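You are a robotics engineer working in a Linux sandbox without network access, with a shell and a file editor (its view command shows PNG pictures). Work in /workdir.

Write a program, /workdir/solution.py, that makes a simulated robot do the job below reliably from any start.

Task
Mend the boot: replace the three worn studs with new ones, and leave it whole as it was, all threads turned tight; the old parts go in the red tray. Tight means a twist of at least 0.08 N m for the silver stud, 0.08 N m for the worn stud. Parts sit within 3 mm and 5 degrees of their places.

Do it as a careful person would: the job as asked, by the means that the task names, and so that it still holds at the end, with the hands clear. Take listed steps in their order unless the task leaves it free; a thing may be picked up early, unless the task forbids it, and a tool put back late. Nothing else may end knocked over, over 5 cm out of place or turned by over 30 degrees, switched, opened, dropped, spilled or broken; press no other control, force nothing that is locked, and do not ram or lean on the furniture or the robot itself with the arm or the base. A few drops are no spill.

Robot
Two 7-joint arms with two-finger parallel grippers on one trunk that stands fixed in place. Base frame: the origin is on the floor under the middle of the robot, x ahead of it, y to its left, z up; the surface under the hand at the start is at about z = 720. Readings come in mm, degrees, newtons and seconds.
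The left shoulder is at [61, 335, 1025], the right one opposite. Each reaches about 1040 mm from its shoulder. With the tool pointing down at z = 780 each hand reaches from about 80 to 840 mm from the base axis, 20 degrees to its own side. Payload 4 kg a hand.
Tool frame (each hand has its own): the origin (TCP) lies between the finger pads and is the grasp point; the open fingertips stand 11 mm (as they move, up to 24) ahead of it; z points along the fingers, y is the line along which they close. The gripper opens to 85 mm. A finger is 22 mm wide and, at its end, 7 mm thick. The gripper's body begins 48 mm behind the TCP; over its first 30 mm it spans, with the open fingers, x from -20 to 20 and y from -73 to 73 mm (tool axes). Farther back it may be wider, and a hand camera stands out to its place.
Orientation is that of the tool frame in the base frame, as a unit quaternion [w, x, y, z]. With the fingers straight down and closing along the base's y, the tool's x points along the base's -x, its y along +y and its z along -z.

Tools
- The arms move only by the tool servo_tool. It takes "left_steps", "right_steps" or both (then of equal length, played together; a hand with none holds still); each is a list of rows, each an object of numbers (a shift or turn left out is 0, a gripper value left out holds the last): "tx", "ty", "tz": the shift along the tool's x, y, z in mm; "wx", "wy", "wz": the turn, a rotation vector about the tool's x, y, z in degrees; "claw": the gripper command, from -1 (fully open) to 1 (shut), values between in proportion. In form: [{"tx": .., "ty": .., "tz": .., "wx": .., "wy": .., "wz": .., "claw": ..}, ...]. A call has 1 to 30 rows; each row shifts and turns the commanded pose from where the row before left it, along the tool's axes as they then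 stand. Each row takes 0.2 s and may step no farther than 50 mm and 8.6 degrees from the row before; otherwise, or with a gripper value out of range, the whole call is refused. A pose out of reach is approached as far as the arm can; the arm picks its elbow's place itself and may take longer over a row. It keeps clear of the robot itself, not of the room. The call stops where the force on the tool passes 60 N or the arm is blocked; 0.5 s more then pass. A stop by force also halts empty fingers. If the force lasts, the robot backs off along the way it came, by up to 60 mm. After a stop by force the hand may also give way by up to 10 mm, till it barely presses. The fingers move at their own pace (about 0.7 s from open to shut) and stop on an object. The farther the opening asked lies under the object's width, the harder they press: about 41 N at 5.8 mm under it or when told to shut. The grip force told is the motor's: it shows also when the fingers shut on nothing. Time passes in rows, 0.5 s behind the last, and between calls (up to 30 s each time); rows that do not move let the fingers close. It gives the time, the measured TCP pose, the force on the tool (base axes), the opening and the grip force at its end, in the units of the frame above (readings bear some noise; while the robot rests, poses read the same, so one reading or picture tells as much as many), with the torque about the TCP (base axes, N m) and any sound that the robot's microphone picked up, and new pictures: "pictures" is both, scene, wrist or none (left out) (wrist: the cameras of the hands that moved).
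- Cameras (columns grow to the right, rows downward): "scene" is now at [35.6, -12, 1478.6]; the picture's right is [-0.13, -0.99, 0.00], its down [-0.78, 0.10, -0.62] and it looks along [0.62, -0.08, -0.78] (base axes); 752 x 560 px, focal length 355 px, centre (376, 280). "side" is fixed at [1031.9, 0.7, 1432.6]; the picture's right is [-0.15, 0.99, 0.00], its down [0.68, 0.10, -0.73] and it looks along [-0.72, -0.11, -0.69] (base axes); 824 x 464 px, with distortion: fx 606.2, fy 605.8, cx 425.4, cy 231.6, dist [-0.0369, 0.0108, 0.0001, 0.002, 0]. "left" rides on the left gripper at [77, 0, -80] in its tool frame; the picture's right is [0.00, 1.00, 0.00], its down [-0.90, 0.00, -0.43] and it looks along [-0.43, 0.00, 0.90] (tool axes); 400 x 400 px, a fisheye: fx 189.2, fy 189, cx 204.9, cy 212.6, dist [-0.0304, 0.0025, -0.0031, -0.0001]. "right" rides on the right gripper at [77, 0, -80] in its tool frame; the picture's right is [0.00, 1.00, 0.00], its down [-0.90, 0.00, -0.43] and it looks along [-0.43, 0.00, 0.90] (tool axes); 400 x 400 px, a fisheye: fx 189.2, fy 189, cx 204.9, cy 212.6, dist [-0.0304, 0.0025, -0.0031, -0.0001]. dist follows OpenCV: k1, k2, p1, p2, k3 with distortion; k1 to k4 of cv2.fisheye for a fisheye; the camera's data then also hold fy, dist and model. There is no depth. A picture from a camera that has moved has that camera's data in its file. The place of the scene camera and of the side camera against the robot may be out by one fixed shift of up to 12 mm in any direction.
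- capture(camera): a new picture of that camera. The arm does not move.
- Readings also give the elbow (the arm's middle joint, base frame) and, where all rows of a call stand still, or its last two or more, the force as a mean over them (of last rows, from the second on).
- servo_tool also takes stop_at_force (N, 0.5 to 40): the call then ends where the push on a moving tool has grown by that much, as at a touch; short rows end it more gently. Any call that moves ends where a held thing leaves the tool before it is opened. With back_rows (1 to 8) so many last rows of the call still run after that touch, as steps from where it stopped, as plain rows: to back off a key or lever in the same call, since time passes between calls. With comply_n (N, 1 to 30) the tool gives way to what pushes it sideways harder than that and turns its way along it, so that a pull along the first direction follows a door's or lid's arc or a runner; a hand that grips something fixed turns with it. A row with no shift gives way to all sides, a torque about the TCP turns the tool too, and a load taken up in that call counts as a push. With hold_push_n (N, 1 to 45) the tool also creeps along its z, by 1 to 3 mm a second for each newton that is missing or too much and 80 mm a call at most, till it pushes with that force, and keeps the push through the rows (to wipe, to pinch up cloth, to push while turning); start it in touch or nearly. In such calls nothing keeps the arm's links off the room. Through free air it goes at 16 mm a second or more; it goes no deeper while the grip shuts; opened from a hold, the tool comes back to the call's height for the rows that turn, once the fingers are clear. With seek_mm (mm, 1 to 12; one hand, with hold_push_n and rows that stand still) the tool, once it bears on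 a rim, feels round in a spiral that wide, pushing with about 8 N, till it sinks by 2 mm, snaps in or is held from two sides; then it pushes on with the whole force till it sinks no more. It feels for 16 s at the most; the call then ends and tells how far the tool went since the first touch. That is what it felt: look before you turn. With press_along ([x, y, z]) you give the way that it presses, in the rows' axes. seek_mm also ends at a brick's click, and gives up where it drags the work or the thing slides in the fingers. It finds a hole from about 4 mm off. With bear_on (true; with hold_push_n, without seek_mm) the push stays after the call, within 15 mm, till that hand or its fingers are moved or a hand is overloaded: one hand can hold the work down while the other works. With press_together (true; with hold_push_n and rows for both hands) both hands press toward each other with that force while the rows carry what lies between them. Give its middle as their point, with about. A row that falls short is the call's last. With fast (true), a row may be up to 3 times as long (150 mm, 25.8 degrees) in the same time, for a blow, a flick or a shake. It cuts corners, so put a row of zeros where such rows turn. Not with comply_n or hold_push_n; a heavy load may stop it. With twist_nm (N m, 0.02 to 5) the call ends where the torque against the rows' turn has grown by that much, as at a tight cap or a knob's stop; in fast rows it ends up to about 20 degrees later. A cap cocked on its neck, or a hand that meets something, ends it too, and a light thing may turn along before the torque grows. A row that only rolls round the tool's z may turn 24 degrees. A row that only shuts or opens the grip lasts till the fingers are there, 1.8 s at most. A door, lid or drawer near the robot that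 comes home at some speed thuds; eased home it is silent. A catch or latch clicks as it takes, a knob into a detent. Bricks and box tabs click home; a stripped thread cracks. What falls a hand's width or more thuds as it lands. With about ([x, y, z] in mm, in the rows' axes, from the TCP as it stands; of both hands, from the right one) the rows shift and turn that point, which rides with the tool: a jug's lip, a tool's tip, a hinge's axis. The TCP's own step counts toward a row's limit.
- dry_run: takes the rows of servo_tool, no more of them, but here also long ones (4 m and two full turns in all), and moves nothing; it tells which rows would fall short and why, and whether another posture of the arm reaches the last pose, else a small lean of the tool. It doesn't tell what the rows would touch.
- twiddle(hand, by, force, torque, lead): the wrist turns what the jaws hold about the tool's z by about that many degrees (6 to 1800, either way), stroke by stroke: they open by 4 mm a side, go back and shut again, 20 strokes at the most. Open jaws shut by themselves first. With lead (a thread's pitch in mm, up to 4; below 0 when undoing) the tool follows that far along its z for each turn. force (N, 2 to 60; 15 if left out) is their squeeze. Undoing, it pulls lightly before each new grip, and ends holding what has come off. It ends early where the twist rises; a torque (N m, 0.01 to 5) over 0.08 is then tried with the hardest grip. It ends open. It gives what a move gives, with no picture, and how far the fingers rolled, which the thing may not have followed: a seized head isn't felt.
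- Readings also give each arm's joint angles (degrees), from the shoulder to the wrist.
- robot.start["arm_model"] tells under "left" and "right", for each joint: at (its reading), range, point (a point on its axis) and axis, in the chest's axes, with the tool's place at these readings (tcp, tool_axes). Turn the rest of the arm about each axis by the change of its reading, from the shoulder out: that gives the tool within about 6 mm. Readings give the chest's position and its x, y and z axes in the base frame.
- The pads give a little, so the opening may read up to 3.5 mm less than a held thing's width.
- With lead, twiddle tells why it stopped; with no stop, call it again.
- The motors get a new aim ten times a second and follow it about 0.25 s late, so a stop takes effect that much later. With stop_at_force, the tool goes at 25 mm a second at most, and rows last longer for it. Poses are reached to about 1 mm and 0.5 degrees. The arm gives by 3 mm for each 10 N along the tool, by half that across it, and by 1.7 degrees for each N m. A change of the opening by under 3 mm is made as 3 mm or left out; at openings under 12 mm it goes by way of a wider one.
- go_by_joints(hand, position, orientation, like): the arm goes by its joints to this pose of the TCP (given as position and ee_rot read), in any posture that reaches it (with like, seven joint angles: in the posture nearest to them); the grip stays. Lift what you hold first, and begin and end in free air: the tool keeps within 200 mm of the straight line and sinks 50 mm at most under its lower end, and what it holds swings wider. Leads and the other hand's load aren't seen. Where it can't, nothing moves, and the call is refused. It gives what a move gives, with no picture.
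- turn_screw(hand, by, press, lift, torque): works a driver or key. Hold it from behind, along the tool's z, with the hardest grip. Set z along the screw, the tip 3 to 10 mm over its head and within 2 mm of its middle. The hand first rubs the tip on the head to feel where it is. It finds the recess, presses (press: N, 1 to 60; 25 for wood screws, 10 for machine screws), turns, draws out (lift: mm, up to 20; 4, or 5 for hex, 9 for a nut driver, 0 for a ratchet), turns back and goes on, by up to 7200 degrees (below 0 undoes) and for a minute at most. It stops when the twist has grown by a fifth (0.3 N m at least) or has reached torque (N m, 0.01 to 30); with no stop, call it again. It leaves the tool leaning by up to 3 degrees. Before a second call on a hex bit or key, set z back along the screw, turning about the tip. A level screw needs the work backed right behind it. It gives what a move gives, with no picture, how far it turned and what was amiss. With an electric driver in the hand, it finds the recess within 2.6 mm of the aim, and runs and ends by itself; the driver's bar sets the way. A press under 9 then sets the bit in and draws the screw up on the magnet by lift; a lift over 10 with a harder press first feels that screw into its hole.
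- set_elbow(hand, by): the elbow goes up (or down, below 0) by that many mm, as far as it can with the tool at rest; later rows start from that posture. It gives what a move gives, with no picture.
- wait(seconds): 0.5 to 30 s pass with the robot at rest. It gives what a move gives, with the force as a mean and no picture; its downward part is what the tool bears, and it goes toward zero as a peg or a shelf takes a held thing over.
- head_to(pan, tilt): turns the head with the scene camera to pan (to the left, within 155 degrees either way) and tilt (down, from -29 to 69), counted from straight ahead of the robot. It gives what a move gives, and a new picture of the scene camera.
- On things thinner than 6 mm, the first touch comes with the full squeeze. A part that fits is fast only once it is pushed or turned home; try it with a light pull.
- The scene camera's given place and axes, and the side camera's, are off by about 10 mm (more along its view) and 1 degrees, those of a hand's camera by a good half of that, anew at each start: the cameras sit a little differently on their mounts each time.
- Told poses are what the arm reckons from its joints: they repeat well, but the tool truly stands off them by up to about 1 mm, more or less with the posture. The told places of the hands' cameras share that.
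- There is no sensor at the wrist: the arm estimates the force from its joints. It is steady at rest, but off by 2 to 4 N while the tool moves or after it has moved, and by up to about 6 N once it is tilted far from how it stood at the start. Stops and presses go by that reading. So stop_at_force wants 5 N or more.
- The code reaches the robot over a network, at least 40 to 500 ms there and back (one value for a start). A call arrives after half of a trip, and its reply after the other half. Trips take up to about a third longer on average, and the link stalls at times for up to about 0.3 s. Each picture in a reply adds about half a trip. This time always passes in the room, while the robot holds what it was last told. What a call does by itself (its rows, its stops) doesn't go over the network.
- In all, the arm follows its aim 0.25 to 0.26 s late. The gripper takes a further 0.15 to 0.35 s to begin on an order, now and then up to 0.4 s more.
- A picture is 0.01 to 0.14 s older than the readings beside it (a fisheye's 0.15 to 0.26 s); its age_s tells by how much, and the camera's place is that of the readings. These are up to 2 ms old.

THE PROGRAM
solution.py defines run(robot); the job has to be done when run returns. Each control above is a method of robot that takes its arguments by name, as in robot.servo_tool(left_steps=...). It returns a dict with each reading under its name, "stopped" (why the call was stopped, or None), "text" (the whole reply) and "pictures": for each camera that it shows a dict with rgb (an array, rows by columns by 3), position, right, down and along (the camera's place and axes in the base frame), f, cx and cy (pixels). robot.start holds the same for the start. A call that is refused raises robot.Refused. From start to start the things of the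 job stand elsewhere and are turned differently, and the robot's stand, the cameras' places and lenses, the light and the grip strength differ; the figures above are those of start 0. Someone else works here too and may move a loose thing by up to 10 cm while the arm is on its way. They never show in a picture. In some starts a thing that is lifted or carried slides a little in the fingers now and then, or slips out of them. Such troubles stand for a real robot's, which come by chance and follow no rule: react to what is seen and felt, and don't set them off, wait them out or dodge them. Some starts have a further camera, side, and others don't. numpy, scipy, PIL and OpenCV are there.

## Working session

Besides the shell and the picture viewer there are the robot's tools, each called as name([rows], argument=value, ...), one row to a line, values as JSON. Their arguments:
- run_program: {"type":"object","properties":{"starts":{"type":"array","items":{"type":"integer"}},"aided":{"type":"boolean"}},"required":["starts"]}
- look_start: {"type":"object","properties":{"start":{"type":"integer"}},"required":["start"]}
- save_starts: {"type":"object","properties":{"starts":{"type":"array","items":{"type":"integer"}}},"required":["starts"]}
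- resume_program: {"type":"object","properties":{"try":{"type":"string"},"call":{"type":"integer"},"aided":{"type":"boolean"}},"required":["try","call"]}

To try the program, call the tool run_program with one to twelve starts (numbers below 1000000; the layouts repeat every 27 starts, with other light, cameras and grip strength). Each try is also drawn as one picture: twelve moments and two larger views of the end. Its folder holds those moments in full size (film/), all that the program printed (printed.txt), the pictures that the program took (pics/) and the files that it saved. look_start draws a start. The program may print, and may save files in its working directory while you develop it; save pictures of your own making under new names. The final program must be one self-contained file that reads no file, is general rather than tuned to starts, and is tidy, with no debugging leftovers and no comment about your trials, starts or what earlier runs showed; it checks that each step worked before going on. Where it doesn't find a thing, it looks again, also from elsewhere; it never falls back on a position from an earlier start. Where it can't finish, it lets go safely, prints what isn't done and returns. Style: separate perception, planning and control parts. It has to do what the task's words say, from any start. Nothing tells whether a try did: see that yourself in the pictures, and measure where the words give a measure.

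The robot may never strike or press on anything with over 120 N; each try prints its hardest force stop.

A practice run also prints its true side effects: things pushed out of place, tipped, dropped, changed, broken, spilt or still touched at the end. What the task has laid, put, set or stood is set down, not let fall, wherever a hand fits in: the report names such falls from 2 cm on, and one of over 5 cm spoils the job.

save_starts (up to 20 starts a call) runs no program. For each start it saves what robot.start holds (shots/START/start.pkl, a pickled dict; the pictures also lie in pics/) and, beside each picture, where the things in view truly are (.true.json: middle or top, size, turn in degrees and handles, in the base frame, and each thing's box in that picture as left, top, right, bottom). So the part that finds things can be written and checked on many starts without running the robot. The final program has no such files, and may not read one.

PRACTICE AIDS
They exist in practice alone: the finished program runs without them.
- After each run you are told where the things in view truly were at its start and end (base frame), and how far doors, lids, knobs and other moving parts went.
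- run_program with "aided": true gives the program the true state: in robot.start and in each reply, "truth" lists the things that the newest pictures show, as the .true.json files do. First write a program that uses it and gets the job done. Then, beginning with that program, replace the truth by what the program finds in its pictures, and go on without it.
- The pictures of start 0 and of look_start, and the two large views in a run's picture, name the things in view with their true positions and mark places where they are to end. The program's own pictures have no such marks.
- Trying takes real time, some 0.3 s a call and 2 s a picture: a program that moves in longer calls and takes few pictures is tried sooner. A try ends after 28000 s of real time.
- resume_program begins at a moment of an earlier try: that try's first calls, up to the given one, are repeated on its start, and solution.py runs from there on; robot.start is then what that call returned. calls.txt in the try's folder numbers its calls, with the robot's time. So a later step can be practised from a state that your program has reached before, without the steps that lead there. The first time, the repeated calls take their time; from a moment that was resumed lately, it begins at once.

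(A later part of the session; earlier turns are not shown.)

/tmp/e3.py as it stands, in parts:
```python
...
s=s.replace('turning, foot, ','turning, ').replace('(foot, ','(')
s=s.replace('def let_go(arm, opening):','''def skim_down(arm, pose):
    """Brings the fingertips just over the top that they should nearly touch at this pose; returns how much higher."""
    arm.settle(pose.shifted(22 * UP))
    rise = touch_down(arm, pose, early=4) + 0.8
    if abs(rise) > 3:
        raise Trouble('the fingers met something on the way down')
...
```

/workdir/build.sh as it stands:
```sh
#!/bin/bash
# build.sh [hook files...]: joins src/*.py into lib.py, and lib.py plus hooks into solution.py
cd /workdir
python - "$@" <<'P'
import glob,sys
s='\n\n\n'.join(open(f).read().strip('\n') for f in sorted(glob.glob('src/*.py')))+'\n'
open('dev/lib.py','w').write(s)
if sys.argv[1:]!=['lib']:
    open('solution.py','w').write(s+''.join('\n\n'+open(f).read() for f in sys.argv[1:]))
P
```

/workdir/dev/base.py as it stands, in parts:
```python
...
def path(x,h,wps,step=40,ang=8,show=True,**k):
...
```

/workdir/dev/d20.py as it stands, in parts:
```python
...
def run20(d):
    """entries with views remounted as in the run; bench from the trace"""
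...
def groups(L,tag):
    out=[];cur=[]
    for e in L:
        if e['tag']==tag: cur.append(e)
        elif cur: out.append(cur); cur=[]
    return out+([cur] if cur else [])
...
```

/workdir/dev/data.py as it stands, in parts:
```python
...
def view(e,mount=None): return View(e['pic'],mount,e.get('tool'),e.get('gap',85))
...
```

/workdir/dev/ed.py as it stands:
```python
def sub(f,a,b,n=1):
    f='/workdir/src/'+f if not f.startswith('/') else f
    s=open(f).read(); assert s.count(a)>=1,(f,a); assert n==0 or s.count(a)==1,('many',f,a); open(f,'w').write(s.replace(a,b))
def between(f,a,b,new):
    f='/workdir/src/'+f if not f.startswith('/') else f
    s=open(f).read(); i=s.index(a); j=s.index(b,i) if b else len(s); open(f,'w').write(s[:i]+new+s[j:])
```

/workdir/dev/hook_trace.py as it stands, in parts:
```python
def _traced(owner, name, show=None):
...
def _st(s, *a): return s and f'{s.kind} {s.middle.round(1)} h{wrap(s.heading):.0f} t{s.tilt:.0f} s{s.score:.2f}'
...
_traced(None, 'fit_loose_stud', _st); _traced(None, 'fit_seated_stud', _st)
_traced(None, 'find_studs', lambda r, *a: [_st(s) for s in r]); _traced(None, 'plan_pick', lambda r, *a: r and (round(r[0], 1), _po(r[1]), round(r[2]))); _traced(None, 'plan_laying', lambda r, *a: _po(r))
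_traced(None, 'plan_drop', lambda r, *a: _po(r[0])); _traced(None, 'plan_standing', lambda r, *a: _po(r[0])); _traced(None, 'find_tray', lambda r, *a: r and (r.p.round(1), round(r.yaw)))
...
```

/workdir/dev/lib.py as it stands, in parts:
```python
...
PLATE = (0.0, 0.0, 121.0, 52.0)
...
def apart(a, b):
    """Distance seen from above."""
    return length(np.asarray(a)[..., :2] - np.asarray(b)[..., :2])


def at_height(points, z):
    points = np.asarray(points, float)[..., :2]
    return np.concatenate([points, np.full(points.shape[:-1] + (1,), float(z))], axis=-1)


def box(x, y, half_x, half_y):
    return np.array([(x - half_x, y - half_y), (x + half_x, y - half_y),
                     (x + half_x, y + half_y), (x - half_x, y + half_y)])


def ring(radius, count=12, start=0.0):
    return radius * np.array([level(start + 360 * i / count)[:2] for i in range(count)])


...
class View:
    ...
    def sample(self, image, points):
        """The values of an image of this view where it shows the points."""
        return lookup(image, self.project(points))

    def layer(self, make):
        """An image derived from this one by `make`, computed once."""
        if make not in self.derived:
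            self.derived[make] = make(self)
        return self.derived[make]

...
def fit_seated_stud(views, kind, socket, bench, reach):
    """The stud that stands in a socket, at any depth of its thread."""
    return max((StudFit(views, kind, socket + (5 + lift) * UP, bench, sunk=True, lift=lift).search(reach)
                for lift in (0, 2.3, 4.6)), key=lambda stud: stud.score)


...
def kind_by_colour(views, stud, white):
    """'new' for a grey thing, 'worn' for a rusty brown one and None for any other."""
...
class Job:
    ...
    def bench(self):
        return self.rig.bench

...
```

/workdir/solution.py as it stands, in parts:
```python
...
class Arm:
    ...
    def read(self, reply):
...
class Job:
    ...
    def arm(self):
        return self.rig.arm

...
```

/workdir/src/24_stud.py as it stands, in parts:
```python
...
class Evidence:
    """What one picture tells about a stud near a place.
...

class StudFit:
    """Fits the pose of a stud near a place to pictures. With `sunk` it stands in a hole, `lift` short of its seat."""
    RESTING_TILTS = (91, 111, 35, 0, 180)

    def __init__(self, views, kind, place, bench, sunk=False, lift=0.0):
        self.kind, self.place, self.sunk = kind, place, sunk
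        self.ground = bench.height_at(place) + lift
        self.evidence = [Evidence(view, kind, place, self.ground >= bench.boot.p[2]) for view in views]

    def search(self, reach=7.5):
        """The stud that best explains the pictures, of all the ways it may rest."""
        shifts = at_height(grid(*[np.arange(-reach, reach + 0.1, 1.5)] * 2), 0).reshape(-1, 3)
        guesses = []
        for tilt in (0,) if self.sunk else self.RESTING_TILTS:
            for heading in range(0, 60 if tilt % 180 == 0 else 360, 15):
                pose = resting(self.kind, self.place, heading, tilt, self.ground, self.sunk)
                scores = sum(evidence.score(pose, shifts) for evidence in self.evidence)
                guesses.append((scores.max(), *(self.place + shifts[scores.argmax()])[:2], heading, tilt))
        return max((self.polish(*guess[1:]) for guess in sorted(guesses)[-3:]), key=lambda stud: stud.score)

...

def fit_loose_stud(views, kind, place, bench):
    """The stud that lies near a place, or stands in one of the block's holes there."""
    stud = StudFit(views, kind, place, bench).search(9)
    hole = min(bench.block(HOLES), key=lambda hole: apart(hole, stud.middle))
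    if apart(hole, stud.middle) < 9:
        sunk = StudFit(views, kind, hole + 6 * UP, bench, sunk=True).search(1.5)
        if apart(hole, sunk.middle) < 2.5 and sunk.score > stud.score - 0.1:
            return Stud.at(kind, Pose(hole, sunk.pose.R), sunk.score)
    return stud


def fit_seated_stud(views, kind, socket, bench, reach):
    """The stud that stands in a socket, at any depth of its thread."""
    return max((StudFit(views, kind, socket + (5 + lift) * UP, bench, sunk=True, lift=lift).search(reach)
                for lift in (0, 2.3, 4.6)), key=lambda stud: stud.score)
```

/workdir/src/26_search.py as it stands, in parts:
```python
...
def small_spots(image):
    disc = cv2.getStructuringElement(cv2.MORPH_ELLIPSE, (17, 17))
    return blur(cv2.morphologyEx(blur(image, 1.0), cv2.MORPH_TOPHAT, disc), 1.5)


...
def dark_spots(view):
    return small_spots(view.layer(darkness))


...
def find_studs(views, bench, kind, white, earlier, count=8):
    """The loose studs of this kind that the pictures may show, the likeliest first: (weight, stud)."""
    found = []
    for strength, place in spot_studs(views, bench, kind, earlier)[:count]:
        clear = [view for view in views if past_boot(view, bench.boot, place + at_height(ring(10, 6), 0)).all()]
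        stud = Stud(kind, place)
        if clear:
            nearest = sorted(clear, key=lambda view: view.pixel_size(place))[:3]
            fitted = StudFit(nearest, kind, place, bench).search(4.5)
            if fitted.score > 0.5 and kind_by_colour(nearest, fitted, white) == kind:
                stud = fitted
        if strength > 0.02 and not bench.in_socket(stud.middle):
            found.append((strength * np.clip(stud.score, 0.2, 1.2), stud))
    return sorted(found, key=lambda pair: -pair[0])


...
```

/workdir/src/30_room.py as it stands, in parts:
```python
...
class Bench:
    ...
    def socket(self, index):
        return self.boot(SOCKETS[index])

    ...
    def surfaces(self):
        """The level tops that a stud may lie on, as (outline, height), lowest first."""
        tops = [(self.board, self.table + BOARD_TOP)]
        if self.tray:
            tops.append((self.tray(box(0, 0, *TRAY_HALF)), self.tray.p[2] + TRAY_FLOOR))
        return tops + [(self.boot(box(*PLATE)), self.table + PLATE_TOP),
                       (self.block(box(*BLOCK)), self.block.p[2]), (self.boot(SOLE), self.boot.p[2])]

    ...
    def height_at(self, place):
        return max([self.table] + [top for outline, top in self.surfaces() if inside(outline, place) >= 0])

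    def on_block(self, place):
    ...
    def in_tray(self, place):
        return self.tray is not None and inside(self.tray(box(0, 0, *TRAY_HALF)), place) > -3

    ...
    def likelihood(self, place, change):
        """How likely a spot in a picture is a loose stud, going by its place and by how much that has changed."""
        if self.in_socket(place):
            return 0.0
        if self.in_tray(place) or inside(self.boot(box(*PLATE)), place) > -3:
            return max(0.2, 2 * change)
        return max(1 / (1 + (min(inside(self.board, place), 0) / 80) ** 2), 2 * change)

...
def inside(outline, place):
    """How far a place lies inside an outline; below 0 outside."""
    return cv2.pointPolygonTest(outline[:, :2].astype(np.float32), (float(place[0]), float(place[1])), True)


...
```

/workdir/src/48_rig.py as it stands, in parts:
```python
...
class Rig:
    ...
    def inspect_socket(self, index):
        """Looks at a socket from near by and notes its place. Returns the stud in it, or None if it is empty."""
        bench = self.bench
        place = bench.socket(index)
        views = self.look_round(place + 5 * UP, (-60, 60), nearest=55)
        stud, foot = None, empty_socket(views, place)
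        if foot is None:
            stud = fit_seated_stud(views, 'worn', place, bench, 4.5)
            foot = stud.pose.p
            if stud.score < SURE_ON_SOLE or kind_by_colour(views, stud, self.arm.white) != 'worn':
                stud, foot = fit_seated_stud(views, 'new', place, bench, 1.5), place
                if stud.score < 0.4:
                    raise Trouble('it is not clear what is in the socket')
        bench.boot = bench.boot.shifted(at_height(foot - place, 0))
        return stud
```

View /workdir/m1.png

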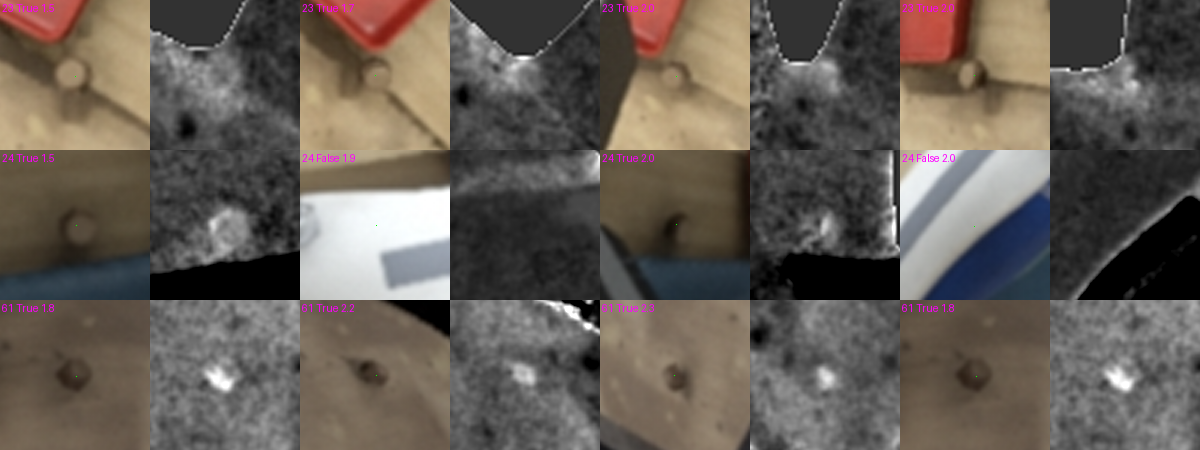

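```bash
cd /workdir && python - <<'E'
import sys; sys.path.insert(0,'dev')
from ed import *
sub('26_search.py','''    return small_spots(view.layer(darkness))''','''    return 0.3 * small_spots(view.layer(darkness))''')
sub('26_search.py','''            found.append((strength * np.clip(stud.score, 0.2, 1.2), stud))''','''            in_the_way = stud.score > 1 and bench.on_sole(stud.middle)
            found.append((strength * np.clip(stud.score, 0.2, 1.2) * (3 if in_the_way else 1), stud))''')
sub('30_room.py','''        return max([self.table] + [top for outline, top in self.surfaces() if inside(outline, place) >= 0])
''','''        return max([self.table] + [top for outline, top in self.surfaces() if inside(outline, place) >= 0 and top < place[2] + 20])

    def on_sole(self, place):
        return place[2] > self.boot.p[2] - 20
''')
sub('30_room.py','''        if self.in_tray(place) or inside(self.boot(box(*PLATE)), place) > -3:''','''        if self.in_tray(place) or inside(self.boot(box(*PLATE)), place) > -3 and not self.on_sole(place):''')
between('24_stud.py','class StudFit:','    def search(','''class StudFit:
    """Fits the pose of a stud near a place to pictures. It rests on the height `ground`, or is sunk in a hole there."""
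    RESTING_TILTS = (91, 111, 35, 0, 180)

    def __init__(self, views, kind, place, bench, ground=None, sunk=False):
        self.kind, self.place, self.sunk = kind, place, sunk
        self.ground = bench.height_at(place) if ground is None else ground
        self.evidence = [Evidence(view, kind, place, bench.on_sole(place)) for view in views]

''')
between('24_stud.py','def fit_loose_stud(','    hole = min(','''def fit_loose_stud(views, kind, place, bench):
    """The stud that lies near a place, on either side of a step, or stands in one of the block's holes there."""
    grounds = {bench.height_at(at) for at in place + at_height([(0, 0), *ring(9, 8)], 0)}
    stud = max((StudFit(views, kind, at_height(place, ground + 8.5), bench, ground).search(9)
                for ground in grounds if abs(ground - bench.height_at(place)) < 20), key=lambda stud: stud.score)
''')
sub('24_stud.py','''bench, sunk=True, lift=lift).search(reach)''','''bench, socket[2] + lift, sunk=True).search(reach)''')
sub('/workdir/dev/hook_trace.py','''_traced(None, 'find_studs', lambda r, *a: [_st(s) for s in r]);''','''_traced(None, 'find_studs', lambda r, *a: [f'{w:.2f} ' + (_st(s) if s.pose else str(s.middle.round())) for w, s in r[:5]]);''')
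E
./build.sh lib; cd dev; python names.py | grep -v 'unused local'; python t_near.py new | tr '\n' ';'; python t_near.py worn | tr '\n' ';'
```

```text
long lines 19 of 2104
26 board 91 fit tilt 89 err 1.0 score 1.15 new 3;26 board 91 fit tilt 35 err 1.7 score 1.39 new 3;26 table 91 fit tilt 87 err 1.4 score 1.22 new 3;26 sole 111 fit tilt 114 err 11.2 score 1.51 new 3;28 board 180 fit tilt 180 err 1.4 score 1.76 new 3;28 board 91 fit tilt 89 err 0.3 score 1.25 new 3;28 board 35 fit tilt 34 err 1.0 score 0.99 new 2;31 board 111 fit tilt 106 err 0.9 score 1.29 new 3;31 sole 91 fit tilt 114 err 4.3 score 1.07 new 3;31 block 91 fit tilt 94 err 0.8 score 1.31 new 3;32 board 91 fit tilt 93 err 0.9 score 1.44 new 3;37 board 116 fit tilt 115 err 0.4 score 1.16 new 3;37 block 91 fit tilt 93 err 2.1 score 1.19 new 3;37 board 111 fit tilt 109 err 1.3 score 1.25 new 3;37 block 91 fit tilt 93 err 1.0 score 1.23 new 3;37 block 91 fit tilt 90 err 1.6 score 1.32 new 3;37 board 91 fit tilt 92 err 1.7 score 1.33 new 3;37 block 91 fit tilt 90 err 0.9 score 1.25 new 3;61 board 111 fit tilt 109 err 1.2 score 1.21 new 3;61 block 111 fit tilt 112 err 1.2 score 1.13 new 3;83 block 91 fit tilt 89 err 0.5 score 1.34 new 3;25 board 35 fit tilt 34 err 0.6 score 1.47 worn 3;25 table 91 fit tilt 95 err 0.3 score 1.64 worn 3;25 table 91 fit tilt 93 err 0.9 score 1.58 worn 3;25 board 155 fit tilt 35 err 1.1 score 2.07 worn 2;25 table 91 fit tilt 92 err 0.8 score 1.57 worn 3;25 table 91 fit tilt 90 err 0.6 score 1.51 worn 3;26 board 180 fit tilt 180 err 0.8 score 1.97 worn 3;28 board 0 fit tilt 0 err 0.9 score 1.56 worn 3;28 board 180 fit tilt 180 err 1.0 score 2.04 worn 3;28 board 35 fit tilt 35 err 1.3 score 1.71 worn 3;28 board 91 fit tilt 36 err 2.6 score 1.15 worn 3;28 board 0 fit tilt 0 err 1.7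 score 1.69 worn 3;28 board 35 fit tilt 35 err 0.7 score 1.68 worn 3;28 board 180 fit tilt 180 err 1.1 score 2.08 worn 3;31 table 91 fit tilt 94 err 0.9 score 1.59 worn 3;31 sole 33 fit tilt 33 err 1.2 score 2.23 worn 3;31 table 91 fit tilt 90 err 0.6 score 1.57 worn 3;31 tray 91 fit tilt 90 err 1.0 score 0.92 worn 3;31 tray 94 fit tilt 0 err 2.9 score 0.86 worn 3;021_start31 skip [492.  -6. 753.];32 sole 180 fit tilt 180 err 1.2 score 2.23 worn 3;32 table 35 fit tilt 35 err 0.3 score 1.73 worn 3;32 table 180 fit tilt 180 err 0.7 score 2.13 worn 3;32 board 180 fit tilt 180 err 0.8 score 2.01 worn 3;32 sole 180 fit tilt 180 err 0.4 score 2.33 worn 3;32 board 91 fit tilt 91 err 0.6 score 1.78 worn 3;37 sole 0 fit tilt 0 err 1.6 score 2.39 worn 3;37 table 91 fit tilt 88 err 1.1 score 1.38 worn 3;37 table 91 fit tilt 92 err 1.3 score 1.49 worn 3;37 table 180 fit tilt 180 err 1.0 score 2.11 worn 3;45 plate 35 fit tilt 0 err 1.1 score 2.09 worn 2;61 table 91 fit tilt 94 err 0.7 score 1.54 worn 3;61 sole 91 fit tilt 94 err 1.3 score 1.58 worn 3;61 table 35 fit tilt 32 err 0.9 score 1.10 worn 3;61 table 91 fit tilt 90 err 0.9 score 1.73 worn 3;61 board 91 fit tilt 93 err 1.4 score 1.53 worn 3;61 board 91 fit tilt 91 err 0.9 score 1.57 worn 3;83 board 33 fit tilt 36 err 0.5 score 1.81 worn 3;83 board 180 fit tilt 180 err 0.6 score 2.14 worn 3;83 board 180 fit tilt 180 err 0.8 score 1.81 worn 3;83 board 35 fit tilt 37 err 0.3 score 1.42 worn 3;
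```

```bash
cd /workdir/dev && cat > t_seat.py <<'E'
from d20 import *
import glob
for d in sorted(glob.glob('/workdir/runs/020_start*'))[:7]:
    L,b,w=run20(d)
    for G in groups(L,'inspect_socket'):
        V=[e['view'] for e in G][:2]
        T=[t for e in G[:2] for t in e['truth'] or [] if 'stud' in t['name'] and 'centre' in t and 850<t['centre'][2]<866]
        t=min(T,key=lambda t:sum(apart(v.tool.p,t['centre']) for v in V))
        if sum(apart(v.tool.p,t['centre']) for v in V)>90: continue
        c=np.array(t['centre'],float); s=fit_seated_stud(V,'worn',at_height(c,b.boot.p[2]),b,4.5)
        pts=lambda v: s.middle + np.vstack([ring(radius) for radius in (2, 3.5, 5, 6)]) @ v.camera.R[:, :2].T
        print(d[-2:],t['name'][:4],round(s.score,2),kind_by_colour(V,s,w[G[0]['cam']]),[round(float(np.median(v.sample(v.layer(rustiness),pts(v)))),3) for v in V],end='; ')
E
python t_seat.py
```

```text
11 worn 2.48 worn [0.046, 0.05]; 11 worn 2.49 worn [0.047, 0.046]; 11 worn 2.37 worn [0.041, 0.035]; 12 worn 2.54 worn [0.048, 0.05]; 13 worn 2.45 worn [0.037, 0.039]; 13 worn 2.48 worn [0.035, 0.034]; 13 worn 2.14 worn [0.051, 0.046]; 14 worn 2.45 worn [0.033, 0.037]; 17 worn 2.56 worn [0.041, 0.038]; 19 worn 2.39 worn [0.041, 0.042]; 19 worn 2.38 worn [0.039, 0.041]; 19 worn 2.19 worn [0.041, 0.041]; 20 worn 2.45 worn [0.048, 0.045]; 
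```

```bash
cd /workdir && python - <<'E'
import sys; sys.path.insert(0,'dev')
from ed import *
sub('48_rig.py',"""kind_by_colour(views, stud, self.arm.white) != 'worn':""","""kind_by_colour(views, stud, self.arm.white) == 'new':""")
E
./build.sh dev/hook_log.py dev/hook_trace.py && python -c "import ast;ast.parse(open('solution.py').read())" && df -h /workdir | tail -1 && du -sh runs
```

```text
/dev/vda        252G  7.2G   74G   9% /
5.0G	runs
```

run_program(starts=[100,101,102,103,104,105,106,107,108,109,110,111])

```text
start 100: the program ran to its end; ended at 1238 s after 464 calls; force stops 0; side effects: none; picture: runs/022_start100/film.png
truly, at the start (base frame, mm): silver stud middle [564.0, -182.0, 738.0], turned 94.0 degrees; silver stud middle [686.0, -7.0, 858.0], turned -90.0 degrees; silver stud middle [634.0, -150.0, 858.0], turned -90.0 degrees; silver stud middle [757.0, -107.0, 737.0], turned 32.0 degrees; silver stud middle [527.0, -105.0, 737.0], turned 131.0 degrees; silver stud middle [693.0, -207.0, 858.0], turned -90.0 degrees; worn stud middle [644.0, -7.0, 856.0], turned -90.0 degrees; worn stud middle [693.0, -150.0, 856.0], turned -90.0 degrees; worn stud middle [641.0, -207.0, 856.0], turned -90.0 degrees; stud tray top [515.0, 55.0, 733.0], turned -90.0 degrees; red tray middle [515.0, 55.0, 740.0], turned -90.0 degrees
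truly, at the end (base frame, mm): silver stud middle [640.0, -206.0, 858.0], turned -83.0 degrees; silver stud middle [685.0, -6.0, 858.0], turned -90.0 degrees; silver stud middle [633.0, -149.0, 858.0], turned -90.0 degrees; silver stud middle [643.0, -6.0, 858.0], turned -66.0 degrees; silver stud middle [692.0, -149.0, 858.0], turned -80.0 degrees; silver stud middle [692.0, -206.0, 858.0], turned -90.0 degrees; worn stud middle [515.0, 55.0, 742.0], turned 120.0 degrees; worn stud middle [514.0, 23.0, 742.0], turned -179.0 degrees; worn stud middle [514.0, 89.0, 742.0], turned 180.0 degrees; stud tray top [515.0, 56.0, 733.0], turned -90.0 degrees; lasted black shoe middle [515.0, 490.0, 786.0], turned -90.0 degrees; soling cradle middle [515.0, 490.0, 754.0], turned -90.0 degrees; brown leather quarter middle [660.0, 703.0, 721.0], turned 90.0 degrees; black shoe upper middle [772.0, 630.0, 756.0], turned 128.0 degrees

start 101: the program ran to its end; ended at 1290 s after 518 calls; force stops 0; side effects: none; picture: runs/022_start101/film.png
truly, at the start (base frame, mm): silver stud middle [583.0, -102.0, 737.0], turned 63.0 degrees; silver stud middle [686.0, 93.0, 858.0], turned -90.0 degrees; silver stud middle [634.0, -50.0, 858.0], turned -90.0 degrees; silver stud middle [813.0, -140.0, 728.0], turned -1.0 degrees; silver stud middle [581.0, -155.0, 737.0], turned 37.0 degrees; silver stud middle [693.0, -107.0, 858.0], turned -90.0 degrees; worn stud middle [644.0, 93.0, 856.0], turned -90.0 degrees; worn stud middle [693.0, -50.0, 856.0], turned -90.0 degrees; worn stud middle [641.0, -107.0, 856.0], turned -90.0 degrees; stud tray top [504.0, 14.0, 733.0], turned -123.0 degrees; red tray middle [504.0, 14.0, 740.0], turned -123.0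 degrees; blue football boot middle [665.0, -15.0, 790.0], turned -90.0 degrees
truly, at the end (base frame, mm): silver stud middle [642.0, -106.0, 858.0], turned -74.0 degrees; silver stud middle [687.0, 94.0, 858.0], turned -90.0 degrees; silver stud middle [635.0, -49.0, 858.0], turned -90.0 degrees; silver stud middle [645.0, 94.0, 858.0], turned 121.0 degrees; silver stud middle [694.0, -49.0, 858.0], turned -72.0 degrees; silver stud middle [694.0, -106.0, 858.0], turned -90.0 degrees; worn stud middle [505.0, 13.0, 742.0], turned -34.0 degrees; worn stud middle [487.0, -15.0, 742.0], turned 147.0 degrees; worn stud middle [525.0, 42.0, 742.0], turned 147.0 degrees; stud tray top [504.0, 14.0, 733.0], turned -123.0 degrees; lasted black shoe middle [515.0, 590.0, 786.0], turned -90.0 degrees; soling cradle middle [515.0, 590.0, 754.0], turned -90.0 degrees; new rubber outsole middle [620.0, 320.0, 731.0], turned -180.0 degrees
Setback: the fingers shut to 0 mm, which is not a stud.

start 102: the program ran to its end; ended at 1438 s after 571 calls; force stops 0; side effects: none; picture: runs/022_start102/film.png
truly, at the start (base frame, mm): silver stud middle [706.0, 69.0, 737.0], turned -37.0 degrees; silver stud middle [686.0, -7.0, 858.0], turned -90.0 degrees; silver stud middle [634.0, -150.0, 858.0], turned -90.0 degrees; silver stud middle [585.0, -357.0, 737.0], turned -159.0 degrees; silver stud middle [580.0, -150.0, 737.0], turned -150.0 degrees; silver stud middle [693.0, -207.0, 858.0], turned -90.0 degrees; worn stud middle [644.0, -7.0, 856.0], turned -90.0 degrees; worn stud middle [693.0, -150.0, 856.0], turned -90.0 degrees; worn stud middle [641.0, -207.0, 856.0], turned -90.0 degrees; stud tray top [515.0, 55.0, 733.0], turned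 -90.0 degrees; red tray middle [515.0, 55.0, 740.0], turned -90.0 degrees; new rubber outsole middle [620.0, 220.0, 731.0], turned -180.0 degrees; blue football boot middle [665.0, -115.0, 790.0], turned -90.0 degrees; stud changing board middle [615.0, -115.0, 730.0], turned -90.0 degrees; lasted black shoe middle [515.0, 490.0, 786.0], turned -90.0 degrees
truly, at the end (base frame, mm): silver stud middle [697.0, -149.0, 858.0], turned 100.0 degrees; silver stud middle [690.0, -6.0, 858.0], turned -90.0 degrees; silver stud middle [638.0, -149.0, 858.0], turned -90.0 degrees; silver stud middle [648.0, -6.0, 858.0], turned -67.0 degrees; silver stud middle [645.0, -206.0, 858.0], turned 97.0 degrees; silver stud middle [697.0, -206.0, 858.0], turned -90.0 degrees; worn stud middle [517.0, 22.0, 742.0], turned -180.0 degrees; worn stud middle [517.0, 57.0, 742.0], turned -180.0 degrees; worn stud middle [517.0, 90.0, 742.0], turned 180.0 degrees; stud tray top [516.0, 56.0, 733.0], turned -90.0 degrees; lasted black shoe middle [515.0, 490.0, 786.0], turned -90.0 degrees; soling cradle middle [515.0, 490.0, 754.0], turned -90.0 degrees; brown leather quarter middle [660.0, 703.0, 721.0], turned 90.0 degrees; black shoe upper middle [772.0, 630.0, 756.0], turned 128.0 degrees
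Setback: the stud is no longer where it was.
Setback: the stud is no longer where it was.
Setback: the fingers shut to 0 mm, which is not a stud.

start 103: the program ran to its end; ended at 1251 s after 512 calls; force stops 0; side effects: none; picture: runs/022_start103/film.png
truly, at the start (base frame, mm): silver stud middle [594.0, -29.0, 737.0], turned 113.0 degrees; silver stud middle [686.0, -107.0, 858.0], turned -90.0 degrees; silver stud middle [634.0, -250.0, 858.0], turned -90.0 degrees; silver stud middle [712.0, -397.0, 737.0], turned -126.0 degrees; silver stud middle [754.0, -344.0, 737.0], turned -157.0 degrees; silver stud middle [693.0, -307.0, 858.0], turned -90.0 degrees; worn stud middle [644.0, -107.0, 856.0], turned -90.0 degrees; worn stud middle [693.0, -250.0, 856.0], turned -90.0 degrees; worn stud middle [641.0, -307.0, 856.0], turned -90.0 degrees; stud tray top [512.0, -174.0, 733.0], turned 122.0 degrees; new rubber outsole middle [620.0, 120.0, 731.0], turned -180.0 degrees; blue football boot middle [665.0, -215.0, 790.0], turned -90.0 degrees; red tray middle [512.0, -174.0, 740.0], turned 122.0 degrees; lasted black shoe middle [515.0, 390.0, 786.0], turned -90.0 degrees; stud changing board middle [615.0, -215.0, 730.0], turned -90.0 degrees; soling cradle middle [515.0, 390.0, 754.0], turned -90.0 degrees
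truly, at the end (base frame, mm): silver stud middle [646.0, -107.0, 858.0], turned -76.0 degrees; silver stud middle [688.0, -107.0, 858.0], turned -90.0 degrees; silver stud middle [636.0, -250.0, 858.0], turned -90.0 degrees; silver stud middle [643.0, -307.0, 858.0], turned -93.0 degrees; silver stud middle [695.0, -250.0, 858.0], turned -88.0 degrees; silver stud middle [695.0, -307.0, 858.0], turned -90.0 degrees; worn stud middle [496.0, -146.0, 742.0], turned 31.0 degrees; worn stud middle [514.0, -174.0, 742.0], turned 32.0 degrees; worn stud middle [531.0, -204.0, 742.0], turned 31.0 degrees; stud tray top [513.0, -174.0, 733.0], turned 122.0 degrees; lasted black shoe middle [515.0, 390.0, 786.0], turned -90.0 degrees; soling cradle middle [515.0, 390.0, 754.0], turned -90.0 degrees; brown leather quarter middle [660.0, 603.0, 721.0], turned 90.0 degrees; black shoe upper middle [772.0, 530.0, 756.0], turned 128.0 degrees; grey leather offcut middle [736.0, 639.0, 721.0], turned 90.0 degrees; stud changing board middle [616.0, -215.0, 730.0], turned -90.0 degrees
Setback: the fingers shut to 0 mm, which is not a stud.

start 104: the program ran to its end; ended at 1402 s after 531 calls; force stops 0; side effects: none; picture: runs/022_start104/film.png
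truly, at the start (base frame, mm): silver stud middle [513.0, -65.0, 737.0], turned 14.0 degrees; silver stud middle [686.0, 93.0, 858.0], turned -90.0 degrees; silver stud middle [634.0, -50.0, 858.0], turned -90.0 degrees; silver stud middle [743.0, -159.0, 737.0], turned -28.0 degrees; silver stud middle [455.0, -205.0, 737.0], turned 123.0 degrees; silver stud middle [693.0, -107.0, 858.0], turned -90.0 degrees; worn stud middle [644.0, 93.0, 856.0], turned -90.0 degrees; worn stud middle [693.0, -50.0, 856.0], turned -90.0 degrees; worn stud middle [641.0, -107.0, 856.0], turned -90.0 degrees; stud tray top [517.0, 46.0, 733.0], turned -177.0 degrees; red tray middle [517.0, 46.0, 740.0], turned -177.0 degrees; blue football boot middle [665.0, -15.0, 790.0], turned -90.0 degrees; stud changing board middle [615.0, -15.0, 730.0], turned -90.0 degrees; new rubber outsole middle [620.0, 320.0, 731.0], turned -180.0 degrees
truly, at the end (base frame, mm): silver stud middle [643.0, -106.0, 858.0], turned -73.0 degrees; silver stud middle [686.0, 94.0, 858.0], turned -90.0 degrees; silver stud middle [635.0, -49.0, 858.0], turned -90.0 degrees; silver stud middle [644.0, 94.0, 858.0], turned -59.0 degrees; silver stud middle [694.0, -49.0, 858.0], turned -72.0 degrees; silver stud middle [695.0, -106.0, 858.0], turned -90.0 degrees; worn stud middle [517.0, 45.0, 742.0], turned -86.0 degrees; worn stud middle [552.0, 47.0, 742.0], turned -87.0 degrees; worn stud middle [485.0, 45.0, 742.0], turned 92.0 degrees; stud tray top [517.0, 46.0, 733.0], turned -177.0 degrees; lasted black shoe middle [515.0, 590.0, 786.0], turned -90.0 degrees; soling cradle middle [515.0, 590.0, 754.0], turned -90.0 degrees; new rubber outsole middle [620.0, 320.0, 731.0], turned -180.0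 degrees
Setback: the fingers shut to 0 mm, which is not a stud.

start 105: the program ran to its end; ended at 1742 s after 608 calls; force stops 0; side effects: none; picture: runs/022_start105/film.png
truly, at the start (base frame, mm): silver stud middle [758.0, -442.0, 737.0], turned 75.0 degrees; silver stud middle [564.0, -543.0, 858.0], turned 90.0 degrees; silver stud middle [616.0, -400.0, 858.0], turned 90.0 degrees; silver stud middle [679.0, -281.0, 737.0], turned -90.0 degrees; silver stud middle [492.0, -330.0, 737.0], turned -41.0 degrees; silver stud middle [557.0, -343.0, 858.0], turned 90.0 degrees; worn stud middle [606.0, -543.0, 856.0], turned 90.0 degrees; worn stud middle [557.0, -400.0, 856.0], turned 90.0 degrees; worn stud middle [609.0, -343.0, 856.0], turned 90.0 degrees; stud tray top [724.0, -543.0, 733.0], turned -157.0 degrees; blue football boot middle [585.0, -435.0, 790.0], turned 90.0 degrees
truly, at the end (base frame, mm): silver stud middle [606.0, -545.0, 858.0], turned 63.0 degrees; silver stud middle [564.0, -545.0, 858.0], turned 90.0 degrees; silver stud middle [617.0, -402.0, 858.0], turned 90.0 degrees; silver stud middle [558.0, -402.0, 858.0], turned 76.0 degrees; silver stud middle [610.0, -345.0, 858.0], turned 84.0 degrees; silver stud middle [558.0, -345.0, 858.0], turned 90.0 degrees; worn stud middle [746.0, -552.0, 742.0], turned -157.0 degrees; worn stud middle [695.0, -556.0, 742.0], turned -67.0 degrees; worn stud middle [734.0, -520.0, 742.0], turned -157.0 degrees; stud tray top [724.0, -544.0, 733.0], turned -157.0 degrees; blue football boot middle [586.0, -437.0, 790.0], turned 90.0 degrees; stud changing board middle [635.0, -436.0, 730.0], turned 90.0 degrees; red tray middle [724.0, -544.0, 740.0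], turned -157.0 degrees; new rubber outsole middle [630.0, -770.0, 731.0], turned 0.0 degrees
Setback: the tray is no longer where it was.
Setback: the new stud is not where it was seen.
Setback: the stud is no longer where it was.
Setback: the stud is no longer where it was.
Setback: the stud is no longer where it was.
Setback: the new stud is not where it was seen.

start 106: the program ran to its end; ended at 1732 s after 627 calls; force stops 0; side effects: none; picture: runs/022_start106/film.png
truly, at the start (base frame, mm): silver stud middle [598.0, -190.0, 737.0], turned 47.0 degrees; silver stud middle [686.0, 143.0, 858.0], turned -90.0 degrees; silver stud middle [634.0, 0.0, 858.0], turned -90.0 degrees; silver stud middle [568.0, 53.0, 737.0], turned 171.0 degrees; silver stud middle [507.0, -214.0, 738.0], turned 44.0 degrees; silver stud middle [693.0, -57.0, 858.0], turned -90.0 degrees; worn stud middle [644.0, 143.0, 856.0], turned -90.0 degrees; worn stud middle [693.0, 0.0, 856.0], turned -90.0 degrees; worn stud middle [641.0, -57.0, 856.0], turned -90.0 degrees; stud tray top [515.0, 205.0, 733.0], turned -90.0 degrees; red tray middle [515.0, 205.0, 740.0], turned -90.0 degrees; blue football boot middle [665.0, 35.0, 790.0], turned -90.0 degrees; stud changing board middle [615.0, 35.0, 730.0], turned -90.0 degrees; new rubber outsole middle [620.0, 370.0, 731.0], turned -180.0 degrees
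truly, at the end (base frame, mm): silver stud middle [693.0, 0.0, 858.0], turned 83.0 degrees; silver stud middle [686.0, 143.0, 858.0], turned -90.0 degrees; silver stud middle [634.0, -1.0, 858.0], turned -90.0 degrees; silver stud middle [641.0, -58.0, 858.0], turned 110.0 degrees; silver stud middle [644.0, 142.0, 858.0], turned 66.0 degrees; silver stud middle [693.0, -57.0, 858.0], turned -90.0 degrees; worn stud middle [532.0, 221.0, 742.0], turned 90.0 degrees; worn stud middle [499.0, 219.0, 741.0], turned 155.0 degrees; worn stud middle [515.0, 171.0, 742.0], turned 180.0 degrees; stud tray top [515.0, 205.0, 733.0], turned -90.0 degrees; lasted black shoe middle [515.0, 640.0, 786.0], turned -90.0 degrees; soling cradle middle [515.0, 640.0, 754.0], turned -90.0 degrees; new rubber outsole middle [620.0, 370.0, 731.0], turned -180.0 degrees; red tray middle [515.0, 205.0, 740.0], turned -90.0 degrees
Setback: the fingers shut to 0 mm, which is not a stud.

start 107: the program ran to its end; ended at 1438 s after 601 calls; force stops 0; side effects: none; picture: runs/022_start107/film.png
truly, at the start (base frame, mm): silver stud middle [575.0, -164.0, 737.0], turned 106.0 degrees; silver stud middle [686.0, 143.0, 858.0], turned -90.0 degrees; silver stud middle [634.0, 0.0, 858.0], turned -90.0 degrees; silver stud middle [562.0, 108.0, 737.0], turned -39.0 degrees; silver stud middle [506.0, 67.0, 737.0], turned 32.0 degrees; silver stud middle [693.0, -57.0, 858.0], turned -90.0 degrees; worn stud middle [644.0, 143.0, 856.0], turned -90.0 degrees; worn stud middle [693.0, 0.0, 856.0], turned -90.0 degrees; worn stud middle [641.0, -57.0, 856.0], turned -90.0 degrees; stud tray top [515.0, 205.0, 733.0], turned -90.0 degrees; red tray middle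 [515.0, 205.0, 740.0], turned -90.0 degrees; blue football boot middle [665.0, 35.0, 790.0], turned -90.0 degrees; stud changing board middle [615.0, 35.0, 730.0], turned -90.0 degrees; new rubber outsole middle [620.0, 370.0, 731.0], turned -180.0 degrees
truly, at the end (base frame, mm): silver stud middle [692.0, 1.0, 858.0], turned 83.0 degrees; silver stud middle [686.0, 144.0, 858.0], turned -90.0 degrees; silver stud middle [633.0, 1.0, 858.0], turned -90.0 degrees; silver stud middle [640.0, -56.0, 858.0], turned 109.0 degrees; silver stud middle [644.0, 144.0, 858.0], turned -54.0 degrees; silver stud middle [692.0, -56.0, 858.0], turned -90.0 degrees; worn stud middle [532.0, 221.0, 742.0], turned 90.0 degrees; worn stud middle [498.0, 220.0, 741.0], turned 155.0 degrees; worn stud middle [515.0, 173.0, 742.0], turned 180.0 degrees; stud tray top [515.0, 205.0, 733.0], turned -90.0 degrees; lasted black shoe middle [515.0, 640.0, 786.0], turned -90.0 degrees; soling cradle middle [515.0, 640.0, 754.0], turned -90.0 degrees; new rubber outsole middle [620.0, 370.0, 731.0], turned -180.0 degrees; red tray middle [515.0, 205.0, 740.0], turned -90.0 degrees
Setback: the stud slipped out of the fingers.

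start 108: the program ran to its end; ended at 1362 s after 470 calls; force stops 0; side effects: none; picture: runs/022_start108/film.png
truly, at the start (base frame, mm): silver stud middle [590.0, -254.0, 737.0], turned 157.0 degrees; silver stud middle [686.0, 93.0, 858.0], turned -90.0 degrees; silver stud middle [634.0, -50.0, 858.0], turned -90.0 degrees; silver stud middle [575.0, -180.0, 737.0], turned 28.0 degrees; silver stud middle [482.0, -22.0, 737.0], turned 119.0 degrees; silver stud middle [693.0, -107.0, 858.0], turned -90.0 degrees; worn stud middle [644.0, 93.0, 856.0], turned -90.0 degrees; worn stud middle [693.0, -50.0, 856.0], turned -90.0 degrees; worn stud middle [641.0, -107.0, 856.0], turned -90.0 degrees; stud tray top [528.0, 79.0, 733.0], turned -21.0 degrees; red tray middle [528.0, 79.0, 740.0], turned -21.0 degrees; blue football boot middle [665.0, -15.0, 790.0], turned -90.0 degrees; stud changing board middle [615.0, -15.0, 730.0], turned -90.0 degrees; new rubber outsole middle [620.0, 320.0, 731.0], turned -180.0 degrees
truly, at the end (base frame, mm): silver stud middle [696.0, -48.0, 858.0], turned -72.0 degrees; silver stud middle [687.0, 95.0, 858.0], turned -89.0 degrees; silver stud middle [637.0, -49.0, 858.0], turned -89.0 degrees; silver stud middle [644.0, -106.0, 858.0], turned 107.0 degrees; silver stud middle [645.0, 94.0, 858.0], turned 120.0 degrees; silver stud middle [696.0, -105.0, 858.0], turned -89.0 degrees; worn stud middle [528.0, 79.0, 742.0], turned 38.0 degrees; worn stud middle [560.0, 67.0, 742.0], turned -112.0 degrees; worn stud middle [498.0, 92.0, 742.0], turned 68.0 degrees; stud tray top [529.0, 80.0, 733.0], turned -21.0 degrees; lasted black shoe middle [515.0, 590.0, 786.0], turned -90.0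 degrees; soling cradle middle [515.0, 590.0, 754.0], turned -90.0 degrees; new rubber outsole middle [620.0, 320.0, 731.0], turned -180.0 degrees

start 109: the program ran to its end; ended at 1196 s after 473 calls; force stops 0; side effects: none; picture: runs/022_start109/film.png
truly, at the start (base frame, mm): silver stud middle [707.0, -218.0, 737.0], turned 152.0 degrees; silver stud middle [686.0, 93.0, 858.0], turned -90.0 degrees; silver stud middle [634.0, -50.0, 858.0], turned -90.0 degrees; silver stud middle [531.0, 27.0, 737.0], turned -114.0 degrees; silver stud middle [518.0, -25.0, 737.0], turned -15.0 degrees; silver stud middle [693.0, -107.0, 858.0], turned -90.0 degrees; worn stud middle [644.0, 93.0, 856.0], turned -90.0 degrees; worn stud middle [693.0, -50.0, 856.0], turned -90.0 degrees; worn stud middle [641.0, -107.0, 856.0], turned -90.0 degrees; stud tray top [515.0, 155.0, 733.0], turned -90.0 degrees; red tray middle [515.0, 155.0, 740.0], turned -90.0 degrees; blue football boot middle [665.0, -15.0, 790.0], turned -90.0 degrees; stud changing board middle [615.0, -15.0, 730.0], turned -90.0 degrees
truly, at the end (base frame, mm): silver stud middle [644.0, 92.0, 858.0], turned 60.0 degrees; silver stud middle [686.0, 92.0, 858.0], turned -90.0 degrees; silver stud middle [633.0, -50.0, 858.0], turned -90.0 degrees; silver stud middle [639.0, -107.0, 858.0], turned -74.0 degrees; silver stud middle [692.0, -51.0, 858.0], turned 107.0 degrees; silver stud middle [691.0, -108.0, 858.0], turned -90.0 degrees; worn stud middle [515.0, 155.0, 742.0], turned 0.0 degrees; worn stud middle [514.0, 121.0, 742.0], turned 180.0 degrees; worn stud middle [514.0, 189.0, 742.0], turned -180.0 degrees; stud tray top [515.0, 155.0, 733.0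], turned -90.0 degrees; lasted black shoe middle [515.0, 590.0, 786.0], turned -90.0 degrees; soling cradle middle [515.0, 590.0, 754.0], turned -90.0 degrees; new rubber outsole middle [620.0, 320.0, 731.0], turned -180.0 degrees

start 110: the program ran to its end; ended at 1350 s after 519 calls; force stops 0; side effects: none; picture: runs/022_start110/film.png
truly, at the start (base frame, mm): silver stud middle [582.0, -176.0, 737.0], turned 51.0 degrees; silver stud middle [686.0, 93.0, 858.0], turned -90.0 degrees; silver stud middle [634.0, -50.0, 858.0], turned -90.0 degrees; silver stud middle [492.0, -273.0, 738.0], turned -171.0 degrees; silver stud middle [460.0, -193.0, 738.0], turned -172.0 degrees; silver stud middle [693.0, -107.0, 858.0], turned -90.0 degrees; worn stud middle [644.0, 93.0, 856.0], turned -90.0 degrees; worn stud middle [693.0, -50.0, 856.0], turned -90.0 degrees; worn stud middle [641.0, -107.0, 856.0], turned -90.0 degrees; stud tray top [516.0, 68.0, 733.0], turned -142.0 degrees; red tray middle [516.0, 68.0, 740.0], turned -142.0 degrees; blue football boot middle [665.0, -15.0, 790.0], turned -90.0 degrees; stud changing board middle [615.0, -15.0, 730.0], turned -90.0 degrees
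truly, at the end (base frame, mm): silver stud middle [640.0, -108.0, 858.0], turned 46.0 degrees; silver stud middle [686.0, 92.0, 858.0], turned -90.0 degrees; silver stud middle [633.0, -50.0, 858.0], turned -90.0 degrees; silver stud middle [644.0, 92.0, 858.0], turned -58.0 degrees; silver stud middle [692.0, -51.0, 858.0], turned -72.0 degrees; silver stud middle [692.0, -108.0, 858.0], turned -90.0 degrees; worn stud middle [517.0, 67.0, 742.0], turned 128.0 degrees; worn stud middle [544.0, 87.0, 742.0], turned 127.0 degrees; worn stud middle [489.0, 46.0, 742.0], turned 128.0 degrees; stud tray top [516.0, 68.0, 733.0], turned -142.0 degrees; lasted black shoe middle [515.0, 590.0, 786.0], turned -90.0 degrees; soling cradle middle [515.0, 590.0, 754.0], turned -90.0 degrees; new rubber outsole middle [620.0, 320.0, 731.0], turned -180.0 degrees
Setback: the stud is no longer where it was.

start 111: the program ran to its end; ended at 1473 s after 580 calls; force stops 0; side effects: none; picture: runs/022_start111/film.png
truly, at the start (base frame, mm): silver stud middle [454.0, -349.0, 728.0], turned 174.0 degrees; silver stud middle [564.0, -543.0, 858.0], turned 90.0 degrees; silver stud middle [616.0, -400.0, 858.0], turned 90.0 degrees; silver stud middle [644.0, -186.0, 737.0], turned 161.0 degrees; silver stud middle [706.0, -372.0, 737.0], turned 71.0 degrees; silver stud middle [557.0, -343.0, 858.0], turned 90.0 degrees; worn stud middle [606.0, -543.0, 856.0], turned 90.0 degrees; worn stud middle [557.0, -400.0, 856.0], turned 90.0 degrees; worn stud middle [609.0, -343.0, 856.0], turned 90.0 degrees; stud tray top [728.0, -461.0, 733.0], turned 36.0 degrees; blue football boot middle [585.0, -435.0, 790.0], turned 90.0 degrees
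truly, at the end (base frame, mm): silver stud middle [606.0, -541.0, 858.0], turned -55.0 degrees; silver stud middle [564.0, -541.0, 858.0], turned 90.0 degrees; silver stud middle [616.0, -398.0, 858.0], turned 90.0 degrees; silver stud middle [609.0, -341.0, 858.0], turned 82.0 degrees; silver stud middle [557.0, -398.0, 858.0], turned -44.0 degrees; silver stud middle [557.0, -341.0, 858.0], turned 90.0 degrees; worn stud middle [728.0, -459.0, 742.0], turned -55.0 degrees; worn stud middle [755.0, -439.0, 742.0], turned -54.0 degrees; worn stud middle [701.0, -478.0, 742.0], turned -54.0 degrees; stud tray top [728.0, -460.0, 733.0], turned 36.0 degrees; blue football boot middle [585.0, -433.0, 790.0], turned 90.0 degrees; stud changing board middle [635.0, -434.0, 730.0], turned 90.0 degrees; red tray middle [728.0, -460.0, 740.0], turned 36.0 degrees; new rubber outsole middle [630.0, -770.0, 731.0], turned 0.0 degrees
Setback: the stud slipped out of the fingers.
Setback: the fingers shut to 0 mm, which is not a stud.
```

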